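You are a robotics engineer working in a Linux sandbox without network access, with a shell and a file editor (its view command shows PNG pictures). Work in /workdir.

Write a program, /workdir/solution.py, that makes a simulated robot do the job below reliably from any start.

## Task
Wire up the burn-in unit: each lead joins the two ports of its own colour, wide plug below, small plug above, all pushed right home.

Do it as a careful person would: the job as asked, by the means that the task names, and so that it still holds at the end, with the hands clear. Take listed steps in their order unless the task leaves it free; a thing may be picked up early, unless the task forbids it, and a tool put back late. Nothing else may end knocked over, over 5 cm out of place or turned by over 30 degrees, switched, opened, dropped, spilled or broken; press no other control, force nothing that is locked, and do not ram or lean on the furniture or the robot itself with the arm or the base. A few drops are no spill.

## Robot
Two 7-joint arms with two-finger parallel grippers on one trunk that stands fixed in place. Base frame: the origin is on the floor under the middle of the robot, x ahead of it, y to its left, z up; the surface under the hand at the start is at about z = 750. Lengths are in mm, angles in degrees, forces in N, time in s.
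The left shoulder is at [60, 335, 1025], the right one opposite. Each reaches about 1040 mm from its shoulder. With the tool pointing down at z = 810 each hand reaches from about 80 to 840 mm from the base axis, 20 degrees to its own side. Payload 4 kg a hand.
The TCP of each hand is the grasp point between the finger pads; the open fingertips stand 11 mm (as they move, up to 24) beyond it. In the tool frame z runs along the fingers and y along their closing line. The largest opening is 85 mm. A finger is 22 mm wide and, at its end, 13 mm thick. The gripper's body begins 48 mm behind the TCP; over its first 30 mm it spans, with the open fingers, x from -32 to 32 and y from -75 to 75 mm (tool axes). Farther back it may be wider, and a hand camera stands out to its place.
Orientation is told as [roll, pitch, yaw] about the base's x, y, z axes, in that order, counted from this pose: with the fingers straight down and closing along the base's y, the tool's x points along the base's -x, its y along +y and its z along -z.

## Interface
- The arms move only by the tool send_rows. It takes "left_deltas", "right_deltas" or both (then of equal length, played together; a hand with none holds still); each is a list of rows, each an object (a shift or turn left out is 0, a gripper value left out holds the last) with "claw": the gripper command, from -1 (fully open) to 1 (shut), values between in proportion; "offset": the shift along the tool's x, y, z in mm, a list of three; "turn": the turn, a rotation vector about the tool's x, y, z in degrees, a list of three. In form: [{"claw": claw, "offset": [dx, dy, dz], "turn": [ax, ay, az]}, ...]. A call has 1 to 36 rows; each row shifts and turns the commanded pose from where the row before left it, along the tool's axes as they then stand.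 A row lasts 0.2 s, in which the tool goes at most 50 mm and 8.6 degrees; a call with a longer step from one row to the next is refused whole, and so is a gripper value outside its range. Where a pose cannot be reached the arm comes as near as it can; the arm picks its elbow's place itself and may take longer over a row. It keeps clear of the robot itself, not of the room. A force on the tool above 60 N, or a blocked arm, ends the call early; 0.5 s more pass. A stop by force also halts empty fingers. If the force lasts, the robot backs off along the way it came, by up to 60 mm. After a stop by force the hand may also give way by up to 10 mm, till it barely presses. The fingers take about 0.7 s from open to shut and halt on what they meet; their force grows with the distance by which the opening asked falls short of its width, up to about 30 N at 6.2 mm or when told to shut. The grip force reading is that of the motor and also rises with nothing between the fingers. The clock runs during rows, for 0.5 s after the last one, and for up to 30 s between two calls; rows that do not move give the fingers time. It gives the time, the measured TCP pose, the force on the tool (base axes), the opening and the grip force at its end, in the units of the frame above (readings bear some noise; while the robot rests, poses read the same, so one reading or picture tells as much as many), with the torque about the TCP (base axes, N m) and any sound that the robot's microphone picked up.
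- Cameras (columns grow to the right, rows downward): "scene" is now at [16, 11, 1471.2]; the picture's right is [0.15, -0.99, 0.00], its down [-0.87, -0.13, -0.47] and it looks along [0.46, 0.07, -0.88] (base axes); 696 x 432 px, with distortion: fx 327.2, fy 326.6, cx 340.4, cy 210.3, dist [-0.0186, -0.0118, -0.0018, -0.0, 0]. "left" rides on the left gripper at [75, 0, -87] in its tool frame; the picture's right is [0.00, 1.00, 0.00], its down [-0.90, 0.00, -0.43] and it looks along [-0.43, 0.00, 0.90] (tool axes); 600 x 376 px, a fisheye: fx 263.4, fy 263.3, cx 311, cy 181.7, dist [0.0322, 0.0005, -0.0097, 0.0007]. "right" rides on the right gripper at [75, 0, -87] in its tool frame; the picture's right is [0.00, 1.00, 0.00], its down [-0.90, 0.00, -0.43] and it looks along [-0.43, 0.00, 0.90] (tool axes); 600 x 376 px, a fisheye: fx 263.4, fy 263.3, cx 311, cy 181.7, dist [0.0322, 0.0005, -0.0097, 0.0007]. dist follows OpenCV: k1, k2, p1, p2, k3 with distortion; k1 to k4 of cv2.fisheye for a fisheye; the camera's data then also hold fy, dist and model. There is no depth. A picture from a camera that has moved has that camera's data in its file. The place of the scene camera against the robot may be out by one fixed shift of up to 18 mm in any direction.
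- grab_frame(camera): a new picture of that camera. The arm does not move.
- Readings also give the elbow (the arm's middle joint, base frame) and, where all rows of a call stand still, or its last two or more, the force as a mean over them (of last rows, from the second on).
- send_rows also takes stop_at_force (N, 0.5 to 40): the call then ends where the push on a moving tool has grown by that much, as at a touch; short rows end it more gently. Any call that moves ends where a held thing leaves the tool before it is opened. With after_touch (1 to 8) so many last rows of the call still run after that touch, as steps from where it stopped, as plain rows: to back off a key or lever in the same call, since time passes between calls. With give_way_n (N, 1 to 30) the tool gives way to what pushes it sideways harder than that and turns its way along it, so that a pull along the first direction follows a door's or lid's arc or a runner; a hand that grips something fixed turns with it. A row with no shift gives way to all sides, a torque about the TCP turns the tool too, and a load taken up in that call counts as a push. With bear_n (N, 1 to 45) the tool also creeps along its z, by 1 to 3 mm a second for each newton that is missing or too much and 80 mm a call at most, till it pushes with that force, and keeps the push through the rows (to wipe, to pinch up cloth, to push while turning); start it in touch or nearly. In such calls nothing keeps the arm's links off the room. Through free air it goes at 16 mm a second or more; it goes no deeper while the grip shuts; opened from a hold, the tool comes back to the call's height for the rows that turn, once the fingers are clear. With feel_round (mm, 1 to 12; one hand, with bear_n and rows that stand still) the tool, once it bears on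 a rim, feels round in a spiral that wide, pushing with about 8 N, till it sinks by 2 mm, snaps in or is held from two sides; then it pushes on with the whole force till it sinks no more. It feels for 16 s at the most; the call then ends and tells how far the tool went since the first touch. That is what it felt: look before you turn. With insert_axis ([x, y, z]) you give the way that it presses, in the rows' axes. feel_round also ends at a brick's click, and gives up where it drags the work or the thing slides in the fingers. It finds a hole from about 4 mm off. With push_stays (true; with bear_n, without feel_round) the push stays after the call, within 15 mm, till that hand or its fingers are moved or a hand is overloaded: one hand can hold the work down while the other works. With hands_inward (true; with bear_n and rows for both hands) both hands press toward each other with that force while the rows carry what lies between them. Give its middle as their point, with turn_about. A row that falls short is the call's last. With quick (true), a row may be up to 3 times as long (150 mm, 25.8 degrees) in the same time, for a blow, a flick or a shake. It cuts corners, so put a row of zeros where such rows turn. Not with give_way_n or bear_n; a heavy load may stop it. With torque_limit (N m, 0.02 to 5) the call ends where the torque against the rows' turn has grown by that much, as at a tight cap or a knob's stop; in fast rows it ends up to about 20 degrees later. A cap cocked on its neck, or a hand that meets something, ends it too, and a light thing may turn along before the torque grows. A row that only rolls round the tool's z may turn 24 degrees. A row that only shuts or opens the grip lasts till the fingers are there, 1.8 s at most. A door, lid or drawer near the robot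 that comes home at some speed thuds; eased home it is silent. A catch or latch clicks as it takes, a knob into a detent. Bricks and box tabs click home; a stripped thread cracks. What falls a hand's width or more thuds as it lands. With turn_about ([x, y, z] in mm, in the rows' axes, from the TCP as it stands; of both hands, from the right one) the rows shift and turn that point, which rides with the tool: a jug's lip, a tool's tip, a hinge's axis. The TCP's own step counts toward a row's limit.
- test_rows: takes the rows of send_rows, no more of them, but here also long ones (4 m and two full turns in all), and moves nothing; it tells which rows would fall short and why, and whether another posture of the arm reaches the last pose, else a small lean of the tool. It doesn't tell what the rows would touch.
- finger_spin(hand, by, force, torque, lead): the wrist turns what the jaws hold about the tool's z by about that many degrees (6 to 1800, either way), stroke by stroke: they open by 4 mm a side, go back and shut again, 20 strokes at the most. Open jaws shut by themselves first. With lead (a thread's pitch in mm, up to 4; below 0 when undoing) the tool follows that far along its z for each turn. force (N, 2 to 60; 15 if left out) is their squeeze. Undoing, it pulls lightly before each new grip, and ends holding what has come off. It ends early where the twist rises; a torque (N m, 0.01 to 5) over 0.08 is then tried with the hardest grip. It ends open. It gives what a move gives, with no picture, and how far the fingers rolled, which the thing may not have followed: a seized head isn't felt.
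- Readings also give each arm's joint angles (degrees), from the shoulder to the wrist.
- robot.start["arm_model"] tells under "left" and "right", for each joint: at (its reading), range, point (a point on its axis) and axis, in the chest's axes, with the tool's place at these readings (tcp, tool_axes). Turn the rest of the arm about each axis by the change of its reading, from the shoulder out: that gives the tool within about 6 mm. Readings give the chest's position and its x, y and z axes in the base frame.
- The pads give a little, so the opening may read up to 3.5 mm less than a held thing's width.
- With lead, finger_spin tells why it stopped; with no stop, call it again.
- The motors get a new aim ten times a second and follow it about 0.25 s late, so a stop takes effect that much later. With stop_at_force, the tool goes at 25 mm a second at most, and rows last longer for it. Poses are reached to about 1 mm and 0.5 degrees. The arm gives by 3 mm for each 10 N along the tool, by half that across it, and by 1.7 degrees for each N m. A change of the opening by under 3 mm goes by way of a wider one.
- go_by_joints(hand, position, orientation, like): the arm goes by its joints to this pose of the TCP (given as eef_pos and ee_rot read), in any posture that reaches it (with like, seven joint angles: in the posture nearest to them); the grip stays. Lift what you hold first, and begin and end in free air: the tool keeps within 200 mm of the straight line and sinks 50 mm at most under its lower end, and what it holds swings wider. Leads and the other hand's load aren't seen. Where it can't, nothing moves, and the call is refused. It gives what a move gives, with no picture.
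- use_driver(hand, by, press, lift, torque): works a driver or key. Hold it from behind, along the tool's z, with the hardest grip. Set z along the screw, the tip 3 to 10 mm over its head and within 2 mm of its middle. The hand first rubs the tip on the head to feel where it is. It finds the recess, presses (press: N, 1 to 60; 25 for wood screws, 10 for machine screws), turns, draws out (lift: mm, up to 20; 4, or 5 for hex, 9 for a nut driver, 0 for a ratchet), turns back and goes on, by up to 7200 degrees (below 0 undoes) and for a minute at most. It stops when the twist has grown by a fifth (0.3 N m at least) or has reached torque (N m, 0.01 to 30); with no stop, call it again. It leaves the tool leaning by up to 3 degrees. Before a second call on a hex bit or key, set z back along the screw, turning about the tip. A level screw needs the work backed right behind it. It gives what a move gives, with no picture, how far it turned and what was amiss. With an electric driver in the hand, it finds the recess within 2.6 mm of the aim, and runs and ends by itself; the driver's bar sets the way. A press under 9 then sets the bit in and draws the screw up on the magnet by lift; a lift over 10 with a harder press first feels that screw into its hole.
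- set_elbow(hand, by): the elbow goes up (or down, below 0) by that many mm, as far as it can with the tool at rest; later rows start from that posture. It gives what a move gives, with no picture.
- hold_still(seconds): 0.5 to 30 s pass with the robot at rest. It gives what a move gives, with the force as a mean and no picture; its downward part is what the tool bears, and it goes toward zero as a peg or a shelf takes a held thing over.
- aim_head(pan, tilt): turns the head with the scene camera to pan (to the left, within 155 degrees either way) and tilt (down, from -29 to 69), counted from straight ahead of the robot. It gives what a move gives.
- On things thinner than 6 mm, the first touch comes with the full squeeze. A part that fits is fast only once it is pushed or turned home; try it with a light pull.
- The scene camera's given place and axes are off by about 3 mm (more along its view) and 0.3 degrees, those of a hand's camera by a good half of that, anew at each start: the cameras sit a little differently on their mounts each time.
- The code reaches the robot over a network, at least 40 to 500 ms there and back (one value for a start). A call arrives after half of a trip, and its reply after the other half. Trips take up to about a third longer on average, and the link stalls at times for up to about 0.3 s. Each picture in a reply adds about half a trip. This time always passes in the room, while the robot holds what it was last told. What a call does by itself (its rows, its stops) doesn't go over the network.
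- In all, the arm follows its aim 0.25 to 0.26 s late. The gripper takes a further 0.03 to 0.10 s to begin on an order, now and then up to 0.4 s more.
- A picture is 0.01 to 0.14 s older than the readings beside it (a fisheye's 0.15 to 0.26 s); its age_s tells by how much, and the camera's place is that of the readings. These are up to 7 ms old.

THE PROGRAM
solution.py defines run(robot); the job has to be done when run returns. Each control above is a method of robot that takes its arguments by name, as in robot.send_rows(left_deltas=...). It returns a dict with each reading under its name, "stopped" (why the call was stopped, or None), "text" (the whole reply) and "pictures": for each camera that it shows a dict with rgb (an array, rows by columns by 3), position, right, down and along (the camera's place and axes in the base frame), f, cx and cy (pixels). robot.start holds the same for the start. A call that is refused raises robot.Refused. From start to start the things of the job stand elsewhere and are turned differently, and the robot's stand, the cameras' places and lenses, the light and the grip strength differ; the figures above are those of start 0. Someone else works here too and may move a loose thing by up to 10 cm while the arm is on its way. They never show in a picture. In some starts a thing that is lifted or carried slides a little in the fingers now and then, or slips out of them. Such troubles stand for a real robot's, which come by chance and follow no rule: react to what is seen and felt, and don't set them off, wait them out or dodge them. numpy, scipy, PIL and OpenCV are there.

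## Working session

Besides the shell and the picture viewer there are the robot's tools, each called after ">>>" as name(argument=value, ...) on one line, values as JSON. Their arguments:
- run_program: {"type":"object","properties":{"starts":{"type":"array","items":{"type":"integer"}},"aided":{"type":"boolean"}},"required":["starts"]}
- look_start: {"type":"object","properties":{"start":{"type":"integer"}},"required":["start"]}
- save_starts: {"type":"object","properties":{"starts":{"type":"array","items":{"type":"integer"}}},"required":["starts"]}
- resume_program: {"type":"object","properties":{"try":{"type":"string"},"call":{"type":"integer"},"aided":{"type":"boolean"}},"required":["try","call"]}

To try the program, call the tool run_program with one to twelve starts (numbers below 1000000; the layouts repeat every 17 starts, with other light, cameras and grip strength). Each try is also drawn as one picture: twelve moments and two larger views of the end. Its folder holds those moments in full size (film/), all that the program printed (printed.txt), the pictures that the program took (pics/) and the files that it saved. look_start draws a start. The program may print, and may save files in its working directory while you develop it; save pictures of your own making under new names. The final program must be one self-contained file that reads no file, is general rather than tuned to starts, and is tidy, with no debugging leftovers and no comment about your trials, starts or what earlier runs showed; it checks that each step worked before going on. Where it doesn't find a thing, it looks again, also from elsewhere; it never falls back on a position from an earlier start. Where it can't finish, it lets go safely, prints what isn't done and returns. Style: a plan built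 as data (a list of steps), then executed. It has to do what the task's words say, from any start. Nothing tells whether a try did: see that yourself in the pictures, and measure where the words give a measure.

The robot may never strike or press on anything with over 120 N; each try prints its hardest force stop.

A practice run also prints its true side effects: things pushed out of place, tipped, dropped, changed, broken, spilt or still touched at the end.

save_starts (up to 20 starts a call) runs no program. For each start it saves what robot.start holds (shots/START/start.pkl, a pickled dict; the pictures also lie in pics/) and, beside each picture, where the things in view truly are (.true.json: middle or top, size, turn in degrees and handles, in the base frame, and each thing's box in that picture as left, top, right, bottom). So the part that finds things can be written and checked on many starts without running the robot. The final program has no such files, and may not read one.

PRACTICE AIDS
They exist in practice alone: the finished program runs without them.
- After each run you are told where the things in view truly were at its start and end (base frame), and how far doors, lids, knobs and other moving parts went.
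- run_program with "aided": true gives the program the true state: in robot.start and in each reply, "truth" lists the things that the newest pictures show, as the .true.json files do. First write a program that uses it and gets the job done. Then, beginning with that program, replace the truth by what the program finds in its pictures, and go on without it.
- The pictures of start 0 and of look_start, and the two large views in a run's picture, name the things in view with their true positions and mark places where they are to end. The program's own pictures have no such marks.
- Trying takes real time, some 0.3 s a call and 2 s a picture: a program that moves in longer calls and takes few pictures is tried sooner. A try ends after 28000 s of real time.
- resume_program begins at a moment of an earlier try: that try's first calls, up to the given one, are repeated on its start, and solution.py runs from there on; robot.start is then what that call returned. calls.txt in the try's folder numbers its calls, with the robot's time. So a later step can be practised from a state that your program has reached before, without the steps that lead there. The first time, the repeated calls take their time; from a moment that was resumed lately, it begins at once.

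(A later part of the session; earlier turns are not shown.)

```bash
cd /workdir; cat dev/p4_grip.py dev/p5_hand.py dev/p3_floor.py
```

```text
# ---------------------------------------------------------------- the grips

FINGER_LENGTH, FINGER_THICKNESS, TIP_BEYOND_TCP = 22.0, 13.0, 24.0
HAND_POINTS = np.concatenate([  # fingers, knuckles, body and camera, in the tool frame
    grid(xs, ys, zs).reshape(-1, 3) for xs, ys, zs in (
        ([-11, 0, 11], [-26, -13, 13, 26], [24, 10, -5]), ([-16, 0, 16], [-50, -30, 30, 50], [-20, -35]),
        ([-32, 0, 32], [-68, -35, 0, 35, 68], [-48, -65]), ([55, 80, 100], [-25, 0, 25], [-68, -90]))])


@dataclass
class Grip:
    """The fingers come down at the landing, slide along the lead to the position and shut there."""
    landing: np.ndarray
    position: np.ndarray
    axes: np.ndarray
    opening: float
    behind: float  # how far along the lead it is behind the plug's middle
    forward: float  # the heading of what it holds, towards that plug's tip
    cost: float
    for_plugging: bool = False

    def facing(self, forward):
        """The upright tool that gives what it holds this heading."""
        return tool_pose(tool_yaw(self.axes) + forward - self.forward)

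    def leaning(self, angle):
        """The same grip with the tool leaning along the lead, and a corner of the fingertips doing the work."""
        axes = self.axes @ turn(0.0, angle)
        corner = np.array([-np.sign(angle) * FINGER_LENGTH / 2, 0.0, TIP_BEYOND_TCP])
        position = self.position + self.axes @ (corner * [0.3, 0.0, 1.0]) - axes @ corner
        return Grip(position, position, axes, self.opening, self.behind, self.forward, self.cost + 0.5)


@dataclass
class Hold:
    """A plug in the fingers, with the pose that the hand had when they shut."""
    plug: Plug
    grip: Grip
    position: np.ndarray
    axes: np.ndarray

    @property
    def tip(self):
        """The plug's tip in the tool frame; the fingers have centred it."""
        reach = BODY[self.plug.kind][0] / 2 + SHELL[self.plug.kind][0]
        return (self.plug.point([reach, 0.0, 0.0]) - self.position) @ self.axes * [1.0, 0.0, 1.0]

    @property
    def lean(self):
        """The pitch of the tool that makes the plug level."""
        forward = self.plug.axes[:, 0] @ self.axes
        return -float(np.degrees(np.arctan2(forward[2], -forward[0])))

    def forward(self, axes):
        """The level direction of the plug's tip, with the tool at these axes."""
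        return turn(self.grip.forward + tool_yaw(axes) - tool_yaw(self.axes))[:, 0]

    def edgewise(self, opening):
        """Whether fingers at this opening hold the plug by its flat faces."""
        return abs(opening - BODY[self.plug.kind][2]) < 1.5

    def firm(self, opening):
        """Whether fingers at this opening hold the plug across its width."""
        return abs(opening - BODY[self.plug.kind][1]) < 1.2


def near_cable(points, cable):
    return np.linalg.norm(points[:, None, :2] - cable[:, :2], axis=2).min(1) < 4.6


def plan_grips(chart, others, middle, frame, size, behind, slides):
    """The ways to shut the fingers on a thing of this width and height, priced by what else they would meet."""
    width, height = size
    thin = height <= CABLE
    near = others & (np.linalg.norm((chart.points - middle)[:, :2], axis=1) < 75.0)
    u, v, level = ((chart.points[near] - middle) @ frame + [0.0, 0.0, height / 2]).T
    v = np.abs(v)
    bulky = chart.bulky[near] & (level > -2.0) & (level < 22.0)
    lying = ~bulky & (level > -3.0) & (level < 5.0)
    raised = ~bulky & (level >= 5.0)
    dip = FINGER_LENGTH / 2 * abs(frame[2, 0])

    def area(things, start, end, inner, outer):
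        along = np.abs(u - (start + end) / 2) < abs(end - start) / 2 + FINGER_LENGTH / 2 + 1.0
        return (things & along & (v >= inner) & (v <= outer)).sum() * CELL ** 2 / 100.0

    grips = []
    for opening in width + np.array([7.0, 13.0, 22.0]):
        inner, outer = opening / 2 - 1.0, opening / 2 + FINGER_THICKNESS + 1.0
        for slide in slides:
            under = area(lying, slide, slide, 0.0 if thin else width / 2, outer)
            cost = (0.012 * abs(opening - width - (13.0 if thin else 7.0))
                    + (3.0 * under if thin else 0.3 * min(under, 1.0))
                    + 0.5 * area(raised, slide, slide, inner, outer)
                    + 0.15 * area(raised & (level > 40.0), slide, slide, outer, 50.0)
                    + 6.0 * area(bulky, slide, slide, width / 2 + 1.0, outer)
                    + 2.0 * area(raised & (level < 45.0), slide, slide, 0.0, inner))
            if slide:
                cost += (0.25 + 0.008 * abs(slide) + 0.1 * area(lying | raised, slide, 0.0, width / 2, outer)
                         + 0.6 * area(bulky, slide, 0.0, width / 2 + 1.0, outer))
            tips = middle + (-6.0 if thin else 1.0 - height / 2) * frame[:, 2]
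            floor = 0.4 if thin else CABLE + 0.5 if under > 0.08 else 1.0
            tips[2] = max(tips[2], TABLE_Z + dip + floor)
            position = tips + TIP_BEYOND_TCP * frame[:, 2]
            landing = position + slide * frame[:, 0] if slide else position
            grips += [Grip(landing, position, frame @ tool_pose(yaw), opening, behind,
                           heading(frame[:, 0]), cost) for yaw in (0.0, 180.0)]
    return grips


def body_grips(chart, plug, cable):
    """Grips on the plug's body; those on its rear, with the camera behind, serve to plug it in."""
    length, width, height = BODY[plug.kind]
    on_edge = abs(plug.roll) > 45.0
    size = (height, width) if on_edge else (width, height)
    pitch = float(np.clip(plug.pitch, -35.0, 35.0)) if abs(plug.pitch) > 7.0 else 0.0
    u, v, h = ((chart.points - plug.centre) @ turn(plug.yaw, plug.pitch)).T
    own = chart.colours == NAMES.index(plug.colour)
    grey = (chart.colours >= NAMES.index("white")) & ((h < size[1] / 2 + 2.0) | chart.bulky)
    on_plug = (np.abs(v) < size[0] / 2 + 3.0) & (u > -length / 2 - RELIEF_LENGTH) & (u < length / 2 + 12.0)
    on_cable = (np.abs(v) < size[0] / 2 + 2.5) & near_cable(chart.points, cable[:14])
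    others = ~((on_plug | on_cable) & (own | grey))
    slides = [0.0] if pitch else np.arange(-42.0, 42.1, 6.0)
    leans = {pitch, min(pitch, max(pitch - 16.0, 0.0))}
    grips = []
    for (behind, price), lean in product(((4.0, 0.0), (9.0, 0.25), (13.0, 0.6), (-8.0, 0.0), (-14.0, 0.2)), leans):
        middle, frame = plug.centre - behind * turn(plug.yaw, pitch)[:, 0], turn(plug.yaw, lean)
        for grip in plan_grips(chart, others, middle, frame, size, behind, slides):
            grip.for_plugging = behind > 0 and grip.axes[:, 0] @ frame[:, 0] < 0 and not on_edge
            grip.cost += price + 0.2 * (lean != pitch)
            grips.append(grip)
    return grips


def cable_grips(chart, plug, cable):
    """Grips on the plug's cable, all along it."""
    grips = []
    for k in range(4, len(cable) - 3, 2):
        others = ~near_cable(chart.points, cable[max(k - 7, 0):k + 8])
        frame = turn(heading(cable[k - 3] - cable[k + 3]))
        behind = BODY[plug.kind][0] / 2 + k * STRIDE
        grips += plan_grips(chart, others, cable[k - 2:k + 3].mean(0), frame, (CABLE, CABLE), behind, [0.0])
    return grips


def is_clear(grip, unit, seated):
    """Whether the hand keeps off the unit, the plugs that sit in it and what lies beyond the leads' area."""
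    points = unit.local(np.concatenate([point + HAND_POINTS @ grip.axes.T for point in (grip.landing, grip.position)]))
    x, y, z = points.T
    if ((y < AREA_Y[0]) & (z < 40.0)).any():
        return False
    if any(((x > front - 3) & (z < top + 4) & (np.abs(y) < UNIT_HALF_WIDTH + 5)).any() for front, top in UNIT_TIERS):
        return False
    offsets = [points - unit.local(unit.port(*key)) + [17.0, 0.0, 0.0] for key in seated]
    return not any(((np.abs(offset[:, :2]) < [20.0, 13.0]).all(1) & (offset[:, 2] < 11.0)).any() for offset in offsets)


# ---------------------------------------------------------------- the hands

POSTURE = [-35.0, 42.0, -70.0, 105.0, -135.0, -65.0, -60.0]  # elbow out, the wrist free to turn either way
SHOULDER = np.array([60.0, 335.0, 1025.0])
WRIST_BEHIND_TCP = 310.0
SPAN = (242.0, 722.0)  # how near to its shoulder a wrist gets, and how far from it
TRAVEL_Z = TABLE_Z + 230.0
WIDE_OPEN = 85.0


class Hand:
    """One arm with its gripper and camera."""

    def __init__(self, robot, name):
        self.robot, self.name = robot, name
        self.side = 1.0 if name == "left" else -1.0
        self.shoulder = SHOULDER * [1.0, self.side, 1.0]
        self.fix = np.zeros(6)
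        self.sounds = ""
        self.parked = False
        self.note(robot.start)

    def note(self, reply, target=None):
        """Take in a reply, and keep track of the pose that the arm is being told to hold."""
        self.stopped = reply["stopped"]
        self.position = np.array(reply[self.name + "_eef_pos"], float)
        self.axes = tool_pose(*reply[self.name + "_ee_rot"][::-1])
        self.width = reply[self.name + "_width"]
        self.force = np.array(reply.get(self.name + "_mean force", reply[self.name + "_force"]), float)
        self.sounds += " ".join(line for line in reply["text"].splitlines() if line.startswith("heard"))
        self.aim = self.position, self.axes
        if target is not None and not self.stopped:
            miss = self.position - target[0]
            twist = Rotation.from_matrix(self.axes @ target[1].T).as_rotvec()
            if np.linalg.norm(self.force) > 3.5:
                self.aim = target
            elif np.linalg.norm(miss) < 8.0 and np.linalg.norm(twist) < 0.05:
                self.aim = target[0] + 0.5 * miss, Rotation.from_rotvec(0.5 * twist).as_matrix() @ target[1]

    def yaw_of(self, axes):
        """The tool's yaw, counted within the range that this wrist turns through."""
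        return wrap(tool_yaw(axes) + 30.0 * self.side) - 30.0 * self.side

    def spans(self, position, axes=TOOL_DOWN, margin=0.0):
        """Whether the pose, or each of many positions, is at a distance that the arm can take up."""
        distance = np.linalg.norm(position - WRIST_BEHIND_TCP * axes[:, 2] - self.shoulder, axis=-1)
        return (distance > SPAN[0] + margin) & (distance < SPAN[1] - margin)

    def eased(self, position, axes):
        """The pose, leaning to or from the shoulder just enough for the arm to span it."""
        hinge = turn(heading(position - self.shoulder))[:, 1]
        for lean in (0.0, 8.0, -8.0, 16.0, -16.0, 24.0, -24.0, 32.0, -32.0):
            leaning = Rotation.from_rotvec(lean * hinge, degrees=True).as_matrix() @ axes
            if self.spans(position, leaning):
                return position, leaning
        return position, axes

    def rows(self, poses, step, swing=8.0):
        """The rows that lead through the poses; the wrist never turns past pointing backward."""
        rows, (position, axes) = [], self.aim
        for to_position, to_axes in poses:
            shift = to_position - position
            twist = Rotation.from_matrix(axes.T @ to_axes).as_rotvec(degrees=True)
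            if abs(self.yaw_of(to_axes) - self.yaw_of(axes)) > 180.0:
                twist *= 1.0 - 360.0 / np.linalg.norm(twist)
            count = int(np.ceil(max(1, np.linalg.norm(shift) / step, np.linalg.norm(twist) / swing)))
            for i in range(count):
                now = axes @ Rotation.from_rotvec(twist * i / count, degrees=True).as_matrix()
                rows.append({"offset": (shift @ now / count).tolist(), "turn": (twist / count).tolist()})
            position, axes = to_position, to_axes
        return rows

    def send(self, rows, target=None, **options):
        for first in range(0, len(rows), 36):
            reply = self.robot.send_rows(**{self.name + "_deltas": rows[first:first + 36]}, **options)
            self.note(reply, target if first + 36 >= len(rows) else None)
            if self.stopped:
                return False
        return True

    def move(self, *poses, step=40.0, opening=None, rest=0, **options):
        """Go through the poses, each (position, axes); False if the move was stopped."""
        rows = self.rows(poses, step) + [{} for _ in range(rest)]
        if opening is not None:
            rows[0]["claw"] = 1.0 - opening / 42.5
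        return self.send(rows, poses[-1], **options)

    def settle(self, position, axes):
        """Come to rest closely on a pose that the hand has about reached."""
        for _ in range(3):
            if np.linalg.norm(self.position - position) < 0.9:
                break
            self.move((position, axes))

    def shift(self, offset, **options):
        return self.move((self.aim[0] + offset, self.aim[1]), **options)

    def rise(self, z, **options):
        return self.aim[0][2] >= z or self.shift((z - self.aim[0][2]) * UP, **options)

    def can_reach(self, *poses):
        rows = self.rows(poses, 1000.0, 90.0)
        return "every row is in reach" in self.robot.test_rows(**{self.name + "_deltas": rows})["text"]

    def travel(self, position, yaw=0.0):
        """Go high over the table to the position, in a posture with the elbow out."""
        self.rise(TRAVEL_Z - 20.0)
        self.parked = False
        try:
            self.note(self.robot.go_by_joints(hand=self.name, position=[float(v) for v in position],
                                              orientation=[0.0, 0.0, float(yaw)], like=POSTURE))
        except self.robot.Refused:
            self.move((position, tool_pose(yaw)))

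    def park(self):
        if not self.parked:
            self.travel(np.array([340.0, 490.0 * self.side, TRAVEL_Z + 60.0]))
            self.parked = True

    def set_opening(self, opening):
        self.send([{"claw": 1.0 - opening / 42.5}], self.aim)

    def look(self):
        return View(self.robot.grab_frame(camera=self.name)["pictures"][self.name], self.fix)

    def look_from(self, position, axes):
        self.move((position, axes), opening=WIDE_OPEN, rest=2)
        return self.look()


# ---------------------------------------------------------------- free room

@dataclass
class Lay:
    """Where the far plug of a lead is to rest, and the heading along which the lead runs from there."""
    spot: np.ndarray
    heading: float
    cost: float

    def point(self, along, height, left=0.0):
        return at_height(self.spot + turn(self.heading) @ [along, left, 0.0], height)


def whole_mat(bare):
    """The cells of 2 mm that belong to the mat, with what lies on it."""
    return cv2.morphologyEx(bare.astype(np.uint8), cv2.MORPH_CLOSE, np.ones((23, 23))) > 0


class Floor:
    """What covers the bench, cell by cell in the unit's frame."""
    STEP = 2.0
    CORNER = np.array([-330.0, AREA_Y[0]])

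    def __init__(self, views, unit):
        self.unit = unit
        self.cells = grid(np.arange(self.CORNER[0], 120.0, self.STEP), np.arange(*AREA_Y, self.STEP), [2.0])[:, :, 0]
        points = unit.point(self.cells)
        self.bare = np.zeros(points.shape[:2], bool)
        self.leads = np.zeros((len(NAMES), *points.shape[:2]), bool)
        nearest = np.full(points.shape[:2], np.inf)
        for view in views:
            distance = np.linalg.norm(points - view.centre, axis=2)
            better = (distance < nearest) & (view.sample(view.open_sight, points) > 0.9)
            nearest[better] = distance[better]
            self.bare[better] = view.sample(view.classes == BARE, points[better]) > 0.5
            for index, name in enumerate(NAMES):
                shown = (view.classes == index) | (view.strands[index] > (0.5 if name == "black" else 0.3))
                self.leads[index, better] = view.sample(shown, points[better]) > 0.5
        self.mat = whole_mat(self.bare)
        self.mat &= (self.cells[..., 0] < -5.0) | (np.abs(self.cells[..., 1]) > UNIT_HALF_WIDTH + 15.0)
        self.leads &= self.mat

    def room(self, colour, points):
        """How far each point of the unit's frame is from the mat's edge and from all but the lead of this colour."""
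        own = cv2.dilate(self.leads[NAMES.index(colour)].astype(np.uint8), np.ones((9, 9))) > 0
        taken = (~self.bare | self.leads.any(0)) & ~own
        _, labels, stats, _ = cv2.connectedComponentsWithStats(taken.astype(np.uint8))
        free = self.mat & ~(taken & (stats[labels, cv2.CC_STAT_AREA] > 8))
        distances = self.STEP * cv2.distanceTransform(np.pad(free, 1).astype(np.uint8), cv2.DIST_L2, 3)
        return map_coordinates(distances, np.moveaxis((points - self.CORNER) / self.STEP + 1.0, -1, 0), order=1)

    def lays(self, colour, anchor=None, taut=False):
        """All ways to lay a lead out, as spots, headings and costs: all flat, or up to its plug in a port."""
        spots = grid(np.arange(-240.0, -70.0, 15.0), np.arange(-375.0, 360.0, 15.0), np.arange(-110.0, 111.0, 10.0))
        spots, headings = spots.reshape(-1, 3)[:, :2], spots.reshape(-1, 3)[:, 2]
        ways = np.stack([np.cos(np.radians(headings)), np.sin(np.radians(headings))], 1)
        along = np.array([-70.0, -40.0, -10.0, 20.0, 55.0, 100.0, 150.0, 200.0, 260.0, 320.0, 370.0])
        wanted = np.array([30.0, 35.0, 50.0, 45.0, 30.0, 20.0, 15.0, 15.0, 15.0, 25.0, 35.0])
        prices = np.array([0.4, 0.7, 1.5, 1.0, 0.4, 0.2, 0.1, 0.1, 0.1, 0.3, 0.8])
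        points = spots[:, None] + along[:, None] * ways[:, None]
        lacking = (1.0 - self.room(colour, points) / wanted).clip(0) * prices
        x, y = points[:, -1 if anchor is None else -2].T
        fits = (x < (-65.0 if anchor is None else -30.0)) & (y > AREA_Y[0] + 40.0) & (y < AREA_Y[1] - 30.0)
        if anchor is None:
            costs = lacking.sum(1)
        else:
            onward = self.unit.local(anchor)[:2] - spots
            distances = np.linalg.norm(onward, axis=1)
            bends = np.degrees(np.arccos(((onward * ways).sum(1) / distances).clip(-1, 1)))
            costs = lacking[:, :-3].sum(1) + ((distances - 290.0) / 130.0) ** 2 + (bends / 110.0) ** 2
            fits = (np.abs(distances - 315.0) < 10.0) & (bends < 6.0) if taut else fits & (distances < 310.0)
        return (self.unit.point(np.pad(spots, ((0, 0), (0, 1))))[fits], headings[fits] + self.unit.yaw, costs[fits])
```

```bash
cd /workdir; cat dev/p9_debug.py dev/x7.py dev/lg.sh dev/build.sh
```

```text
# ---- development logging (not part of the final program)
import time as _time, pickle as _pickle
_S = dict(clock=0.0, calls=0, n=0)
_M = None
def _f(v): return "(" + ",".join("%.1f" % x for x in np.ravel(v)) + ")"
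def _i(v): return "(" + ",".join("%.0f" % x for x in np.ravel(v)) + ")"
def _log(*a):
    with open("log.txt", "a") as f: print("[%d %.0fs]" % (_S["calls"], _S["clock"]), *a, file=f)
def _wrap(cls, name, after):
    inner = getattr(cls, name)
    def outer(*a, **k):
        r = inner(*a, **k); after(r, *a, **k); return r
    setattr(cls, name, outer)
def _noted(r, self, reply, target=None):
    _S["clock"] = reply["clock"]; _S["reply"] = reply
    h = [l for l in reply["text"].splitlines() if l.startswith("heard")]
    _M.write("%d %.0f %s %s ypr %s miss %s F %s w %.1f %s %s\n" % (_S["calls"], _S["clock"], self.name[0], _f(self.position), _f(reply[self.name + "_ee_rot"][::-1]), _f(self.position - target[0]) if target else "-", _f(self.force), self.width, (reply["stopped"] or "")[:60], " ".join(h))); _M.flush()
    st = reply["stopped"] or ""
    if (h and h != ["heard: snap"]) or (st and (np.linalg.norm(self.force) > 32 or "grown" not in st and not h)): _log("    !", self.name[0], h, st[st.find(":") + 1:][:60].replace("the force on the tool changed by as much as was asked; the", ""), _i(_S["job"].unit.local(self.position)) if "job" in _S else "", _i(self.force))
_wrap(Hand, "note", _noted)
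def _pl(job, p): return "%s %s %s y%.0f p%.0f r%.0f" % (p.colour[:3], p.kind[0], _i(job.unit.local(p.centre)), p.yaw, p.pitch, p.roll) + (" sc%.2f" % p.score if p.score < 0.65 else "")
_wrap(Job, "survey_unit", lambda r, j: (_S.update(job=j), _log("unit", r, _f(j.unit.origin), "%.2f" % j.unit.yaw, "".join(c[0] for k in BODY for c in sorted(NAMES, key=lambda c: j.unit.slots.get((c, k), 0))))))
_wrap(Job, "order_leads", lambda r, j: _log("order", r, "row", j.row))
def _looked(r, j, hand, place, offsets):
    if len(offsets) < 3:
        for k, v in enumerate(r): _pickle.dump((v.picture, hand.fix, j.unit.origin, j.unit.yaw), open("%s%04d_%d.pkl" % ("ck" if len(offsets) == 2 else "sv", _S["calls"], k), "wb")); v.file = _S["calls"]
_wrap(Job, "look", _looked)
def _surveyed(r, j):
    t = " ".join(str(v.file) for v in r)
    if t != _S.get("t"): open("surveys.txt", "a").write("%.0f %s\n" % (_S["clock"], t))
    _S["t"] = t
_wrap(Job, "survey", _surveyed)
def _examined(r, j, hand, guess, offsets):
    _S["n"] += 1
    _pickle.dump(dict(views=[(v.picture, hand.fix) for v in r[0]], colour=guess.colour, point=guess.centre, unit=(j.unit.origin, j.unit.yaw, j.unit.slots), seated=set(j.seated), plugs=[vars(p) for p in r[1]]), open("ex%02d.pkl" % _S["n"], "wb"))
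    if not r[1]: _log("ex%d" % _S["n"], guess.colour, _i(j.unit.local(guess.centre)), "nothing")
_wrap(Job, "examine", _examined)
def _found(r, j, c, k=None):
    if r: r.plug.ex = _S["n"]
    else: _log("NOT FOUND", c, k)
_wrap(Job, "find_plug", _found)
def _tag(name):
    def tagged(r, *a):
        for m in r: m.what = name
    return tagged
for _n, _t in (("drag_moves", "drag"), ("lifting_moves", "LIFT"), ("stretching_moves", "STRETCH")): _wrap(Job, _n, _tag(_t))
def _mv(j, p, m):
    g = m.grip; w = getattr(m, "what", "plug"); w = "lay" if w == "LIFT" and m.ending == "plug in" else w
    t = "%s %s b%.0f" % (m.hand.name[0], w, g.behind)
    sl = (g.landing - g.position) @ turn(p.yaw)[:, 0]
    t += (" sl%.0f" % sl if abs(sl) > 1 else "") + (" z%.0f" % (g.position[2] - 774) if g.position[2] > 776 else "") + " c%.1f" % g.cost
    if m.spot is not None and w != "drag": t += " >%s h%.0f C%.1f" % (_i(j.unit.local(m.spot)[:2]), wrap(tool_yaw(m.route[-1][1]) - tool_yaw(g.axes) + g.forward), m.cost)
    return t
_wrap(Job, "choose", lambda r, j, p, ms, most=None: r is None and _log("ex%d" % _S["n"], _pl(j, p), "NO MOVE", len(ms), most or ""))
def _picked(r, j, p, m):
    _log("ex%d" % getattr(p, "ex", 0), _pl(j, p), "|", _mv(j, p, m), "ok" if r else "FAIL", "w%.1f" % _S.get("w", -1)); _S.pop("w", 0)
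_wrap(Job, "take_hold", _picked)
_wrap(Job, "carry", lambda r, j, h, *p, **k: r or _log("    SNAG", _i(j.unit.local(h.position)), _i(h.force), "w%.1f" % h.width))
_wrap(Job, "unplug", lambda r, j, c, k: _log("    UNPLUG", c, k, r, "back in" if (c, k) in j.seated else "left out", "w%.1f" % _S.get("w", -1)))
_wrap(Hand, "set_opening", lambda r, h, o: o == 0 and _S.update(w=h.width))
def _sent(r, h, rows, target=None, **o):
    if "feel_round" in o or o.get("stop_at_force") == PUSH and "snap" not in h.sounds:
        _log("    push" if "stop_at_force" in o else "    FEEL", _f(h.position - (target[0] - 34 * np.array([1, 0, 0]))) if target else _f(h.position), h.sounds, "w %.1f" % h.width, _i(h.force), "" if h.stopped else "unstopped")
_wrap(Hand, "send", _sent)
_wrap(Job, "push_home", lambda r, j, h, p: r or _log("    PUSH FAILED w %.1f" % h.width))
_wrap(Job, "press_again", lambda r, j, h, p, o: _log("    PRESS AGAIN", p.colour, p.kind, o))
_seat = measure_seat
def measure_seat(views, home):
    r = _seat(views, home); _S.setdefault("seats", []).append("%s-%s%s" % (home.colour[:3], home.kind[0], _f(r)))
    if len(_S["seats"]) == 4: _log("seats", *_S.pop("seats"))
    return r
_move = Hand.move
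def _filmed(self, *poses, **k):
    """A head picture at the top of a lift."""
    high = [i for i, p in enumerate(poses) if p[0][2] > TABLE_Z + 380]
    if FILM and len(high) == 2 and len(poses) > high[1] + 1:
        if not _move(self, *poses[:high[1] + 1], **k): return False
        cv2.imwrite("hang%04d.png" % _S["calls"], self.robot.grab_frame(camera="scene")["pictures"]["scene"]["rgb"][..., ::-1])
        poses = poses[high[1] + 1:]
    return _move(self, *poses, **k)
Hand.move = _filmed
FILM = False
_run = run
class _Counting:
    def __init__(self, robot): self._r = robot
    def __getattr__(self, n):
        v = getattr(self._r, n)
        if n in ("start", "Refused"): return v
        def call(**k):
            _S["calls"] += 1
            if _S["clock"] > LIMIT: raise _Enough
            return v(**k)
        return call
def run(robot):
    global _M; _M = open('moves.txt', 'w')
    try: _run(_Counting(robot))
    except _Enough: print("time limit; seated", len(_S["job"].seated))
class _Enough(Exception): pass
LIMIT = 4200

# ---- aided experiment: how the far plug lands
LIMIT = 1900
_rng = np.random.default_rng()
def _truth(tag):
    job = _S["job"]; name = _S.get("watch")
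    if not name: return
    r = job.robot.grab_frame(camera="scene")
    T = r.get("truth") or []
    if isinstance(T, dict): T = [t for v in T.values() if isinstance(v, list) for t in v]
    t = [t for t in T if isinstance(t, dict) and t.get("name") == name]
    if not t: _S.setdefault("trail", []).append(tag + ":-"); return
    t = t[0]
    _S.setdefault("trail", []).append("%s:%s a%.0f t%.0f z%.0f-%.0f" % (tag, _i(job.unit.local(np.array(t["centre"]))[:2]), wrap(t.get("yaw", 999) - _S.get("h", 0) + 90), t.get("tilt", -1), t["foot_top_z"][0] - 750, t["foot_top_z"][1] - 750))
def _flush():
    if _S.get("trail"): _log("      T", " | ".join(_S.pop("trail")))
def _stepped(self, *poses, **k):
    high = [i for i, p in enumerate(poses) if p[0][2] > TABLE_Z + 380]
    if len(high) == 2 and len(poses) > high[1] + 1:
        if not _move(self, *poses[:high[1] + 1], **k): return False
        self.robot.hold_still(seconds=1.0); _truth("hang")
        (p0, a0), (p1, a1) = poses[high[1]], poses[high[1] + 1]
        rv = Rotation.from_matrix(a0.T @ a1).as_rotvec()
        for f in (0.2, 0.35, 0.55, 1.0):
            if not _move(self, (p0 + f * (p1 - p0), a0 @ Rotation.from_rotvec(f * rv).as_matrix()), **k): return False
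            _truth("%.1f" % f)
        poses = poses[high[1] + 2:]
        if not poses: return True
    return _move(self, *poses, **k)
Hand.move = _stepped
_pf = Job.plug_first
def _plug_first(j, c):
    global HANG_TWIST; HANG_TWIST = float(_rng.choice([-45, -25, -25, 0, 25, 45]))
    return _pf(j, c)
Job.plug_first = _plug_first
_fo = Job.follow
def _follow(j, hold, move):
    global TIP_OVER
    p = hold.plug; what = getattr(move, "what", ""); _S["watch"] = None
    if what == "LIFT":
        _S["watch"] = "%s %s plug" % (p.colour, other_kind(p.kind)); _S["h"] = wrap(tool_yaw(move.route[-1][1]) - tool_yaw(move.grip.axes) + move.grip.forward)
        _S["trail"] = ["twist %.0f" % HANG_TWIST]
    elif what == "STRETCH":
        TIP_OVER = float(_rng.choice([0, 0, 35])); _S["watch"] = "%s %s plug" % (p.colour, p.kind); _S["trail"] = ["tip %.0f" % TIP_OVER]; _S["h"] = 0
    _fo(j, hold, move); _truth("end"); _flush(); _S["watch"] = None; TIP_OVER = 35.0
Job.follow = _follow
_ca = Job.carry
def _carry(j, hand, *poses):
    r = _ca(j, hand, *poses)
    if len(poses) <= 2: _truth("c")
    return r
Job.carry = _carry
_wrap(Job, "stretch", lambda r, j, h, hold: _log("    stretched at", _i(j.unit.local(h.position)), "w%.1f" % h.width))
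def build_plan(job):
    outside_in = job.row[:4] + job.row[:3:-1]
    order = ["yellow", "black", "white", "red", "orange"]
    plan = [(job.draw_back, colour) for colour in outside_in]
    for i, colour in enumerate(order):
        plan += [(job.survey,)] + [(job.connect, colour)]
    return plan
#!/bin/bash
grep -v "unit True\|order" /workdir/runs/$1/log.txt | sed 's/^\[[0-9]* \([0-9]*\)s\]/\1/; s/ p-\?0 r0//' | grep -v "drag b.* ok"
#!/bin/bash
cd /workdir/dev; cat p1_head.py p2_cal.py p3_plug.py p3_cable.py p3_floor.py p4_grip.py p5_hand.py p6_job.py "$@" > ../solution.py; python3 -c "import sys; sys.path.insert(0,'..'); import solution"
```

```bash
cd /workdir; for s in 57 64 65 75; do echo "== $s"; dev/lg.sh 022_start$s | sed -E 's/ \| (0\.[0-9]):[^|]*//g' | cut -c1-260; done
```

```text
== 57
330 ex7 yel w (-121,-26,4) y6 | l lay b4 c0.1 >(-90,300) h-80 C0.1 ok w16.1
370       T twist -45 | hang:(-58,360) a141 t10 z21-50| 0.3:(-48,345) a168 t59 z-3-23| 1.0:(-55,335) a-173 t80 z-1-10 | c:(-55,334) a-175 t90 z0-7 | c:(-56,334) a-177 t90 z0-7 | end:(-56,335) a-178 t90 z0-7
392 ex8 yel s (-55,331,6) y102 p2 r2 | l plug b4 z3 c0.3 ok w12.9
403     ! l []  the held thing left the tool; the commanded pose is now the (-5,227,144) (-1,-0,-1)
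403     SNAG (-5,227,144) (-1,-0,-1) w0.0
403     PUSH FAILED w 0.0
429 ex9 yel s (-18,354,6) y97 p1 r2 | l plug b4 z3 c0.0 ok w12.5
450     ! l []    (39,174,112) (-0,1,1)
450     push (5.6,-0.6,-1.8)  w 12.6 (-0,1,1) 
462     ! l []  it sank and bears again, or is held from two sides; the com (43,176,115) (-9,-0,-1)
462     FEEL (583.8,215.3,864.7)  w 12.6 (-9,-0,-1) 
465     PUSH FAILED w 12.6
480     ! l []    (-75,350,28) (-0,0,0)
510 ex10 yel s (-77,347,6) y89 p1 r-3 | l plug b4 z4 c0.0 ok w13.0
514     ! l []  the held thing left the tool; the commanded pose is now the (-77,340,107) (0,-0,1)
514     SNAG (-77,340,107) (0,-0,1) w0.0
544 ex11 yel s (-91,338,5) y87 p3 r-10 | l plug b4 z3 c0.0 ok w13.7
561 ex12 yel s (-90,338,7) y88 p1 r-6 NO MOVE 0 1.7
600 ex12 yel s (-90,338,7) y88 p1 r-6 | l STRETCH b-8 z4 c0.1 >(-90,345) h100 C1.3 ok w13.2
611     stretched at (-97,387,47) w13.2
617       T tip 35 | end:(-94,356) a90 t90 z0-9
644 ex13 yel s (-93,353,6) y89 p2 r-10 | l plug b4 sl6 z3 c0.3 ok w13.2
714     ! l []    (-129,233,30) (0,-0,4)
718 ex14 bla w (-149,244,4) y-25 | l lay b4 sl30 z4 c0.8 >(-105,300) h-90 C1.2 FAIL w-1.0
766 ex15 bla w (-149,244,4) y-26 | l lay b4 sl36 c0.8 >(-105,300) h-90 C1.1 ok w16.0
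828     ! l []    (-12,106,54) (-1,0,-0)
828     push (13.7,0.7,-0.1)  w 16.0 (-1,0,-0) 
837     ! l []  it sank and bears again, or is held from two sides; the com (-12,106,54) (-8,1,1)
837     FEEL (528.8,145.1,803.8)  w 16.0 (-8,1,1) 
842     PUSH FAILED w 16.0
857     ! l []    (-152,244,28) (-0,-1,1)
861       T twist -25 | hang:(-117,358) a-144 t8 z19-48| 0.3:(-109,350) a-160 t46 z-3-26| 1.0:(-115,313) a164 t90 z0-7 | c:(-116,313) a160 t90 z0-7 | c:(-117,314) a155 t90 z0-7 | c:(-118,314) a154 t90 z0-7 | c:(-114,324) a170 t89 z0-11 | end:(-113,328) a164 t9
907 ex16 bla w (-154,244,5) y-12 p14 r0 | l lay b4 z3 c0.0 >(-75,-90) h110 C0.4 ok w15.6
993       T twist 45 | hang:(-41,-100) a136 t13 z64-94| 0.3:(-68,-64) a111 t11 z5-34| 1.0:(-84,-21) a101 t72 z-2-19 | c:(-84,-21) a78 t79 z-1-16 | c:(-79,-24) a143 t83 z-1-17 | end:(-73,-24) a148 t90 z0-7
1022 ex17 black (-290,-100,5) nothing
1045 ex18 bla s (-72,-21,3) y-101 | l plug b4 c0.3 ok w12.5
1108 ex19 whi w (-156,153,4) y-2 | l lay b4 c0.0 >(-75,-60) h100 C0.0 ok w15.9
1177       T twist 25 | hang:(-53,-106) a-141 t4 z12-40| 0.3:(-55,-100) a-144 t43 z-2-23| 1.0:(-52,-78) a-172 t90 z0-10 | c:(-62,-25) a-170 t90 z0-9 | c:(-61,-23) a-173 t90 z0-7 | end:(-61,-23) a-173 t90 z0-7
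1217 ex20 whi s (-62,-20,3) y-72 | l plug b4 c0.0 ok w13.2
1283 ex21 red w (-175,327,4) y-9 | l lay b4 c0.0 >(-75,-90) h110 C0.1 ok w16.1
1365       T twist -25 | hang:(-79,-153) a171 t3 z17-45| 0.3:(-83,-145) a178 t46 z-3-25| 1.0:(-86,-111) a-180 t90 z0-11 | c:(-103,-61) a-177 t90 z0-10 | c:(-102,-60) a-180 t90 z0-7 | end:(-101,-60) a-180 t90 z0-7
1404 ex22 red s (-102,-57,3) y-69 | l plug b4 c0.0 ok w12.1
1430     ! l []    (34,243,114) (-3,0,-0)
1430     push (0.6,-1.6,-0.1)  w 12.1 (-3,0,-0) 
1436     FEEL (583.4,285.3,864.2) heard: snap w 12.1 (-10,0,1) 
1496     ! l []  the force on the tool changed by as much as was asked (hand (-161,142,165) (0,1,-1)
1498 ex23 ora w (-121,65,4) y-1 | l lay b4 sl-30 c2.1 >(-210,195) h-60 C2.1 FAIL w-1.0
1551     ! l []  the force on the tool changed by as much as was asked (hand (-171,139,159) (0,1,0)
1554 ex25 ora w (-121,65,4) y-1 | l lay b9 sl-36 c1.9 >(-210,195) h-60 C1.9 FAIL w-1.0
1608     ! l []  the force on the tool changed by as much as was asked (hand (-120,139,159) (-0,1,1)
1610 ex27 ora w (-121,65,4) y-1 | l lay b4 sl24 c1.8 >(-210,195) h-60 C1.8 FAIL w-1.0
1663     ! l []  the force on the tool changed by as much as was asked (hand (-176,140,158) (0,0,0)
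1665 ex29 ora w (-121,65,4) y-1 | l lay b9 sl-42 c2.1 >(-210,195) h-60 C2.1 FAIL w-1.0
1726 ex32 ora s (-127,38,3) y3 | r LIFT b26 c0.0 >(-75,-75) h110 C2.2 ok w2.7
1784       T twist -25 | hang:(-69,-104) a128 t3 z20-54| 0.3:(-65,-85) a150 t69 z-2-17| 1.0:(-69,-81) a176 t90 z0-8 | end:(-73,-68) a-176 t90 z0-8
1838 ex33 ora w (-75,-65,4) y-66 | r lay b4 c0.0 >(-195,-270) h60 C0.1 ok w16.0
== 64
345 ex5 yel w (-155,-106,6) y-37 p7 r0 | l lay b4 sl6 z3 c0.7 >(-75,-225) h100 C0.9 ok w16.3
353     ! l ['heard: thud']  (-140,-135,407) (-0,-0,-1)
387       T twist -45 | hang:(-118,-272) a-168 t3 z32-60| 0.3:(-116,-265) a-158 t37 z-2-24| 1.0:(-112,-229) a177 t88 z0-7 | c:(-112,-216) a178 t88 z0-8 | c:(-107,-215) a173 t90 z0-13 | end:(-103,-213) a177 t90 z0-14
417 ex6 yel s (-104,-208,9) y-83 p1 r-74 NO MOVE 0 1.7
467 ex6 yel s (-104,-208,9) y-83 p1 r-74 | r STRETCH b4 sl-12 z3 c0.4 >(-135,-255) h-110 C0.6 ok w6.7
480     stretched at (-144,-284,47) w6.7
482     ! r []    (-145,-284,27) (1,1,1)
487       T tip 0 | end:(-146,-288) a-114 t90 z0-13
518 ex7 yel s (-146,-283,8) y-107 p5 r-87 NO MOVE 0 1.7
567 ex7 yel s (-146,-283,8) y-107 p5 r-87 | r STRETCH b42 c0.0 >(-135,-255) h-110 C0.8 ok w1.9
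580     stretched at (-133,-246,46) w1.9
586       T tip 0 | end:(-149,-289) a-110 t90 z0-14
631 ex8 yel s (-148,-284,7) y-110 p6 r-7 | l plug b4 z4 c0.3 ok w7.3
672 ex9 yel s (-151,-281,7) y-112 p6 r-14 NO MOVE 0 1.7
718 ex9 yel s (-151,-281,7) y-112 p6 r-14 | r STRETCH b26 c0.0 >(-195,-240) h-120 C0.8 ok w1.7
731     stretched at (-199,-246,48) w1.7
738       T tip 0 | end:(-213,-269) a-120 t90 z0-12
786 ex10 yel s (-211,-265,8) y-120 p3 r-19 | l plug b4 z5 c0.7 FAIL w0.0
835 ex11 yel s (-211,-266,6) y-120 p2 r-11 | l plug b4 sl-18 z4 c0.8 ok w12.7
945 ex12 bla w (-184,207,6) y-36 p2 r6 | r lay b4 z3 c0.0 >(-75,-195) h90 C0.0 ok w16.2
1028       T twist 45 | hang:(-40,-227) a-116 t4 z16-45| 0.3:(-38,-225) a-119 t3 z0-28| 1.0:(-38,-212) a-171 t90 z0-13 | c:(-41,-180) a-162 t90 z0-12 | c:(-39,-176) a-162 t90 z0-7 | end:(-39,-176) a-161 t90 z0-7
1053 ex13 black (-291,-100,5) nothing
1072 ex14 bla s (-40,-171,3) y-71 NO MOVE 0 1.7
1115 ex14 bla s (-40,-171,3) y-71 | l STRETCH b50 c0.0 >(-75,-210) h-100 C0.8 ok w2.8
1127     stretched at (-74,-194,48) w2.8
1134       T tip 0 | end:(-80,-243) a-98 t90 z0-7
1164 ex15 black (-290,-100,5) nothing
1202 ex16 black (-290,82,5) nothing
1212 ex17 black (-290,192,5) nothing
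1245 ex18 bla s (-80,-239,3) y-98 | r plug b4 c0.0 ok w12.6
1326 ex19 whi w (-68,164,4) y3 | l lay b4 c0.2 >(-225,60) h70 C0.2 ok w16.2
1402       T twist -25 | hang:(-113,111) a-177 t29 z51-81| 0.3:(-113,111) a-177 t29 z51-81| 1.0:(-113,111) a-176 t28 z51-81 | c:(-113,111) a-177 t29 z51-81 | c:(-78,84) a-141 t61 z-3-17 | end:(-78,84) a-140 t61 z-3-17
1413 ex20 white (-188,178,5) nothing
1420 ex21 whi s (-192,184,-1) y134 p7 r84 NO MOVE 0 1.7
1466 ex21 whi s (-192,184,-1) y134 p7 r84 | r STRETCH b-8 z2 c0.0 >(-75,-75) h-100 C0.9 FAIL w0.2
1487 ex22 white (-291,292,5) nothing
1495 ex23 whi s (-82,94,14) y-81 p13 r-8 sc0.62 NO MOVE 12 1.7
1547 ex23 whi s (-82,94,14) y-81 p13 r-8 sc0.62 | r STRETCH b-14 z9 c0.7 >(-75,-75) h-100 C1.5 FAIL w0.1
1570 ex24 white (-193,184,5) nothing
1577 ex25 whi s (-78,88,8) y-73 p10 r-2 NO MOVE 12 1.7
1618 ex25 whi s (-78,88,8) y-73 p10 r-2 | r STRETCH b-14 z3 c1.2 >(-75,-75) h-100 C1.9 ok w13.7
1623     ! r []    (-73,74,89) (1,-0,-1)
1623     SNAG (-73,74,89) (1,-0,-1) w12.5
1633       T tip 0 | c:(-81,83) a-74 t89 z62-70 | end:(-83,83) a-70 t71 z-2-13
1655 ex26 white (-192,183,5) nothing
1662 ex27 whi s (-86,90,10) y-71 p18 r-1 NO MOVE 12 1.7
1705 ex27 whi s (-86,90,10) y-71 p18 r-1 | r STRETCH b50 z10 c0.0 >(-75,-75) h-100 C1.0 ok w2.0
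1728     stretched at (-74,-59,42) w2.0
1734       T tip 35 | end:(-100,-90) a-124 t67 z-3-15
1778 ex28 whi s (-98,-86,8) y-123 p24 r3 | l plug b4 z6 c0.3 ok w12.6
1857 ex29 red w (-148,331,4) y30 | l lay b4 c0.0 >(-75,-105) h90 C0.3 ok w16.0
== 65
392     ! r []    (-248,-44,27) (0,-0,2)
394     ! r []    (-248,-44,27) (0,-1,2)
461 ex8 yel w (-131,-15,4) y-20 | r lay b4 c0.0 >(-75,-270) h90 C0.2 ok w16.0
504       T twist -25 | hang:(-85,-284) a66 t4 z61-89| 0.3:(-77,-242) a73 t23 z-1-29| 1.0:(-65,-235) a177 t90 z0-8 | c:(-66,-224) a-173 t90 z0-8 | c:(-66,-224) a-174 t90 z0-9 | end:(-66,-224) a-173 t90 z0-8
520 ex9 yel s (-67,-221,6) y-83 p2 r-1 NO MOVE 6 1.7
567 ex9 yel s (-67,-221,6) y-83 p2 r-1 | l STRETCH b66 c0.9 >(-75,-285) h-100 C2.4 ok w3.4
579     stretched at (-68,-235,46) w3.4
585       T tip 0 | end:(-66,-307) a-118 t90 z0-12
608 ex10 yel s (-67,-303,8) y-89 p3 r-90 NO MOVE 0 1.7
649 ex10 yel s (-67,-303,8) y-89 p3 r-90 | r STRETCH b-14 sl12 z3 c0.8 >(-75,345) h100 C2.7 ok w7.2
694     stretched at (-81,393,46) w7.2
700       T tip 0 | end:(-83,372) a80 t89 z0-12
734 ex11 yel s (-83,368,6) y81 p3 r17 | l plug b4 z3 c0.0 ok w14.0
753 ex12 yel s (-83,368,6) y80 p1 r15 NO MOVE 0 1.7
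796 ex12 yel s (-83,368,6) y80 p1 r15 | r STRETCH b-8 z4 c0.0 >(-90,345) h100 C1.2 ok w13.8
809     stretched at (-98,388,47) w13.8
815       T tip 0 | end:(-90,383) a86 t90 z0-10
858 ex13 yel s (-272,-401,6) y-180 p3 r-3 NO MOVE 0 1.7
858 ex13 yel s (-272,-401,6) y-180 p3 r-3 NO MOVE 0 4.0
891     ! l ['heard: pop']  (-40,34,51) (-0,0,0)
935       T twist -25 | hang:(-32,341) a-172 t21 z35-66| 0.3:(3,328) a157 t43 z-2-23| 1.0:(-11,288) a155 t89 z0-13 | c:(-11,288) a153 t89 z0-13 | c:(-11,288) a153 t89 z0-13 | end:(-11,288) a152 t89 z0-14
935     UNPLUG yellow wide True back in w16.0
945 ex14 yel s (-13,285,8) y53 p2 r-46 NO MOVE 0 1.7
968 ex14 yel s (-13,285,8) y53 p2 r-46 NO MOVE 0 4.0
985     ! r ['heard: pop']  (-42,34,53) (1,0,0)
1028       T twist -25 | hang:(-102,-205) a33 t25 z39-70| 0.3:(-107,-183) a45 t27 z-1-27| 1.0:(-98,-187) a23 t79 z-1-14 | c:(-97,-186) a22 t77 z-2-14 | c:(-97,-186) a22 t77 z-2-14 | end:(-97,-186) a22 t77 z-2-13
1028     UNPLUG yellow wide True back in w16.2
1066 ex15 yel s (-271,-401,6) y180 p1 r1 NO MOVE 0 1.7
1066 ex15 yel s (-271,-401,6) y180 p1 r1 NO MOVE 0 4.0
1091     ! r ['heard: pop']  (-41,35,52) (-0,1,0)
1136       T twist -25 | hang:(-72,350) a156 t18 z43-74| 0.3:(-49,310) a130 t56 z-3-19| 1.0:(-41,293) a135 t89 z0-14 | c:(-41,292) a132 t89 z0-15 | c:(-41,292) a132 t88 z0-15 | end:(-41,291) a131 t88 z0-15
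1136     UNPLUG yellow wide True back in w16.0
1180 ex16 yel s (-43,289,9) y56 p5 r13 NO MOVE 0 1.7
1196 ex16 yel s (-43,289,9) y56 p5 r13 | l STRETCH b26 z2 c0.0 >(-75,-285) h-101 C1.9 ok w2.3
1233     stretched at (-77,-286,45) w2.3
1239       T tip 0 | end:(-81,-314) a95 t91 z0-7
1276 ex17 yel s (-82,-310,3) y-84 | r plug b4 c0.1 ok w12.5
1365 ex18 bla w (-194,171,4) y26 sc0.53 | l lay b4 z4 c0.4 >(-90,300) h-80 C0.7 ok w16.1
1436       T twist 25 | hang:(-132,349) a-150 t5 z14-43| 0.3:(-121,343) a-152 t49 z-3-22| 1.0:(-119,313) a-171 t90 z0-13 | c:(-113,314) a-7 t90 z0-12 | c:(-107,315) a-2 t90 z0-12 | end:(-105,316) a-5 t90 z0-7
1460 ex19 bla s (-104,312,3) y94 | l plug b4 c0.0 ok w12.2
1544 ex20 whi w (-125,197,4) y8 | l lay b4 c0.0 >(-210,15) h60 C0.0 ok w16.1
1615       T twist -25 | hang:(-266,-21) a154 t3 z8-36| 0.3:(-262,-14) a165 t53 z-3-24| 1.0:(-245,3) a171 t90 z0-14 | c:(-243,3) a168 t88 z0-14 | c:(-236,1) a173 t90 z0-7 | end:(-236,1) a177 t90 z0-7
1662 ex21 whi s (-234,4,3) y-123 | l plug b4 c0.4 ok w12.2
1742 ex22 red w (-168,314,4) y-12 | l lay b4 sl30 c1.3 >(-225,15) h70 C1.4 ok w16.0
1821       T twist 25 | hang:(-228,-38) a-141 t3 z21-50| 0.3:(-225,-29) a-144 t38 z-2-24| 1.0:(-209,2) a-172 t90 z0-12 | c:(-207,2) a-172 t90 z0-10 | c:(-206,2) a-172 t90 z0-7 | end:(-206,2) a-169 t90 z0-7
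1867 ex23 red s (-204,6,3) y-99 | l plug b4 c0.0 ok w12.4
1893     ! l []    (33,244,113) (-2,-1,-1)
1893     push (0.0,-1.1,-0.4)  w 12.4 (-2,-1,-1) 
1897     FEEL (531.5,134.2,864.6) heard: snap w 12.4 (-10,1,0) 
== 75
370 ex8 yel w (-168,-15,4) y-0 | l lay b9 c0.2 >(-75,300) h-100 C0.3 ok w16.0
411       T twist -45 | hang:(-26,356) a153 t3 z21-49| 0.3:(-29,338) a167 t49 z-3-25| 1.0:(-47,303) a178 t90 z0-11 | c:(-48,303) a178 t90 z0-9 | c:(-50,306) a173 t90 z0-7 | end:(-51,306) a173 t90 z0-7
435 ex9 yel s (-52,303,3) y73 | l plug b4 c0.1 ok w12.5
517     ! l []    (-153,209,33) (0,1,0)
521 ex11 bla s (-153,210,6) y-6 p8 r21 sc0.61 | l lay b4 z5 c0.2 >(-90,285) h-80 C1.3 FAIL w-1.0
570 ex12 bla w (-149,227,4) y24 sc0.56 | l lay b4 sl24 c1.0 >(-90,-150) h80 C1.1 ok w16.0
645       T twist 25 | hang:(-85,-203) a-134 t6 z11-40| 0.3:(-75,-195) a-159 t61 z-3-23| 1.0:(-75,-162) a177 t90 z0-7 | c:(-75,-162) a177 t90 z0-7 | c:(-74,-161) a-171 t90 z0-7 | end:(-74,-161) a-168 t90 z0-7
679 ex13 bla s (-75,-158,3) y-87 | r plug b4 c0.0 ok w12.2
760 ex14 whi w (-159,133,4) y-74 | l lay b9 sl-36 c1.4 >(-210,0) h70 C1.5 ok w2.3
764       T twist -25 | end:(-174,102) a-132 t90 z0-7
824 ex17 whi s (-175,105,3) y-61 | l LIFT b50 c0.1 >(-105,285) h-100 C2.4 ok w2.3
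885       T twist 25 | hang:(-86,308) a60 t14 z30-65| 0.3:(-102,287) a118 t76 z-2-14| 1.0:(-110,283) a169 t90 z0-8 | end:(-115,264) a175 t91 z0-9
936 ex18 whi w (-117,260,4) y76 | l lay b4 c0.0 >(-195,-15) h60 C0.0 ok w16.0
1001     ! l []    (-24,244,53) (-2,-1,-1)
1001     push (0.5,-1.0,-0.6)  w 16.0 (-2,-1,-1) 
1007     FEEL (475.9,284.7,808.1) heard: snap w 16.0 (-9,0,1) 
1010       T twist -25 | hang:(-247,-58) a149 t13 z6-36| 0.3:(-250,-50) a172 t69 z-2-20| 1.0:(-228,-32) a-165 t90 z0-12 | c:(-225,-26) a-162 t90 z0-13 | c:(-220,-32) a-161 t86 z0-8 | end:(-220,-31) a-151 t87 z0-8
1053 ex19 whi s (-219,-27,3) y-90 p8 r4 | l plug b4 z2 c0.0 ok w12.4
1126 ex20 red w (-175,339,4) y-5 | l lay b4 c0.0 >(-210,-60) h60 C0.0 ok w15.7
1203       T twist -45 | hang:(-279,-77) a149 t2 z27-55| 0.3:(-268,-66) a162 t44 z-3-26| 1.0:(-247,-48) a175 t90 z0-12 | c:(-229,-23) a-174 t90 z0-12 | c:(-225,-23) a-171 t90 z0-7 | end:(-224,-23) a-169 t90 z0-7
1244 ex21 red s (-223,-19,3) y-108 | l plug b4 c0.3 ok w12.7
1340 ex23 ora s (-50,66,5) y-28 p3 r1 | r LIFT b66 c0.3 >(-75,-195) h110 C2.7 ok w1.6
1387     ! r ['heard: thud']  the held thing left the tool; the commanded pose is now the (-144,-18,249) (-1,0,0)
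1387     SNAG (-144,-18,249) (-1,0,0) w0.2
1389       T twist 25 | hang:(-96,-224) a102 t2 z46-80| 0.3:(-99,-184) a138 t43 z-2-28| end:(-107,-176) a166 t90 z0-8
1452 ex25 ora w (-108,-171,4) y-82 | r lay b4 c0.1 >(-90,-285) h80 C0.2 ok w16.3
1516       T twist -45 | hang:(-145,-308) a149 t32 z33-62| 0.3:(-141,-299) a156 t55 z-3-24| 1.0:(-124,-270) a-145 t78 z-1-18 | c:(-121,-265) a-145 t77 z-1-19 | c:(-120,-263) a-143 t76 z-2-19 | end:(-120,-263) a-142 t77 z-2-19
1537 ex26 ora s (-122,-260,9) y-41 p15 r2 | r plug b4 z7 c0.0 ok w6.9
1555 ex27 orange (-101,-250,5) nothing
1583 ex28 orange (-101,-23,5) nothing
1607 ex29 orange (-143,-209,5) nothing
1607 NOT FOUND orange small
1623     ! r ['heard: pop']  (-41,-35,51) (-0,-0,0)
1695       T twist -45 | hang:(-183,259) a138 t32 z42-71| 0.3:(-168,238) a138 t58 z-3-23| 1.0:(-165,220) a-162 t75 z-2-19 | c:(-167,220) a-153 t70 z-2-20 | c:(-176,223) a-137 t59 z-3-23 | end:(-176,223) a-136 t59 z-3-23
1695     UNPLUG orange wide True back in w16.0
1738 ex30 ora s (-173,224,12) y-162 p31 r-10 | r plug b4 z9 c0.3 ok w6.9
1763 ex31 ora s (-176,223,12) y-160 p31 r-30 NO MOVE 0 1.7
1802 ex31 ora s (-176,223,12) y-160 p31 r-30 | r STRETCH b-8 z3 c0.0 >(-165,255) h120 C0.5 ok w6.9
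1815     stretched at (-186,292,46) w6.9
1817     ! r []    (-186,292,31) (0,-0,0)
1821       T tip 0 | end:(-190,283) a120 t75 z-2-18
1840 ex32 ora s (-194,278,8) y118 p22 r2 NO MOVE 12 1.7
1880 ex32 ora s (-194,278,8) y118 p22 r2 | r STRETCH b26 z12 c0.0 >(-195,240) h120 C1.0 ok w1.5
1894     stretched at (-200,247,47) w1.5
1900       T tip 0 | end:(-216,270) a124 t67 z-3-14
```

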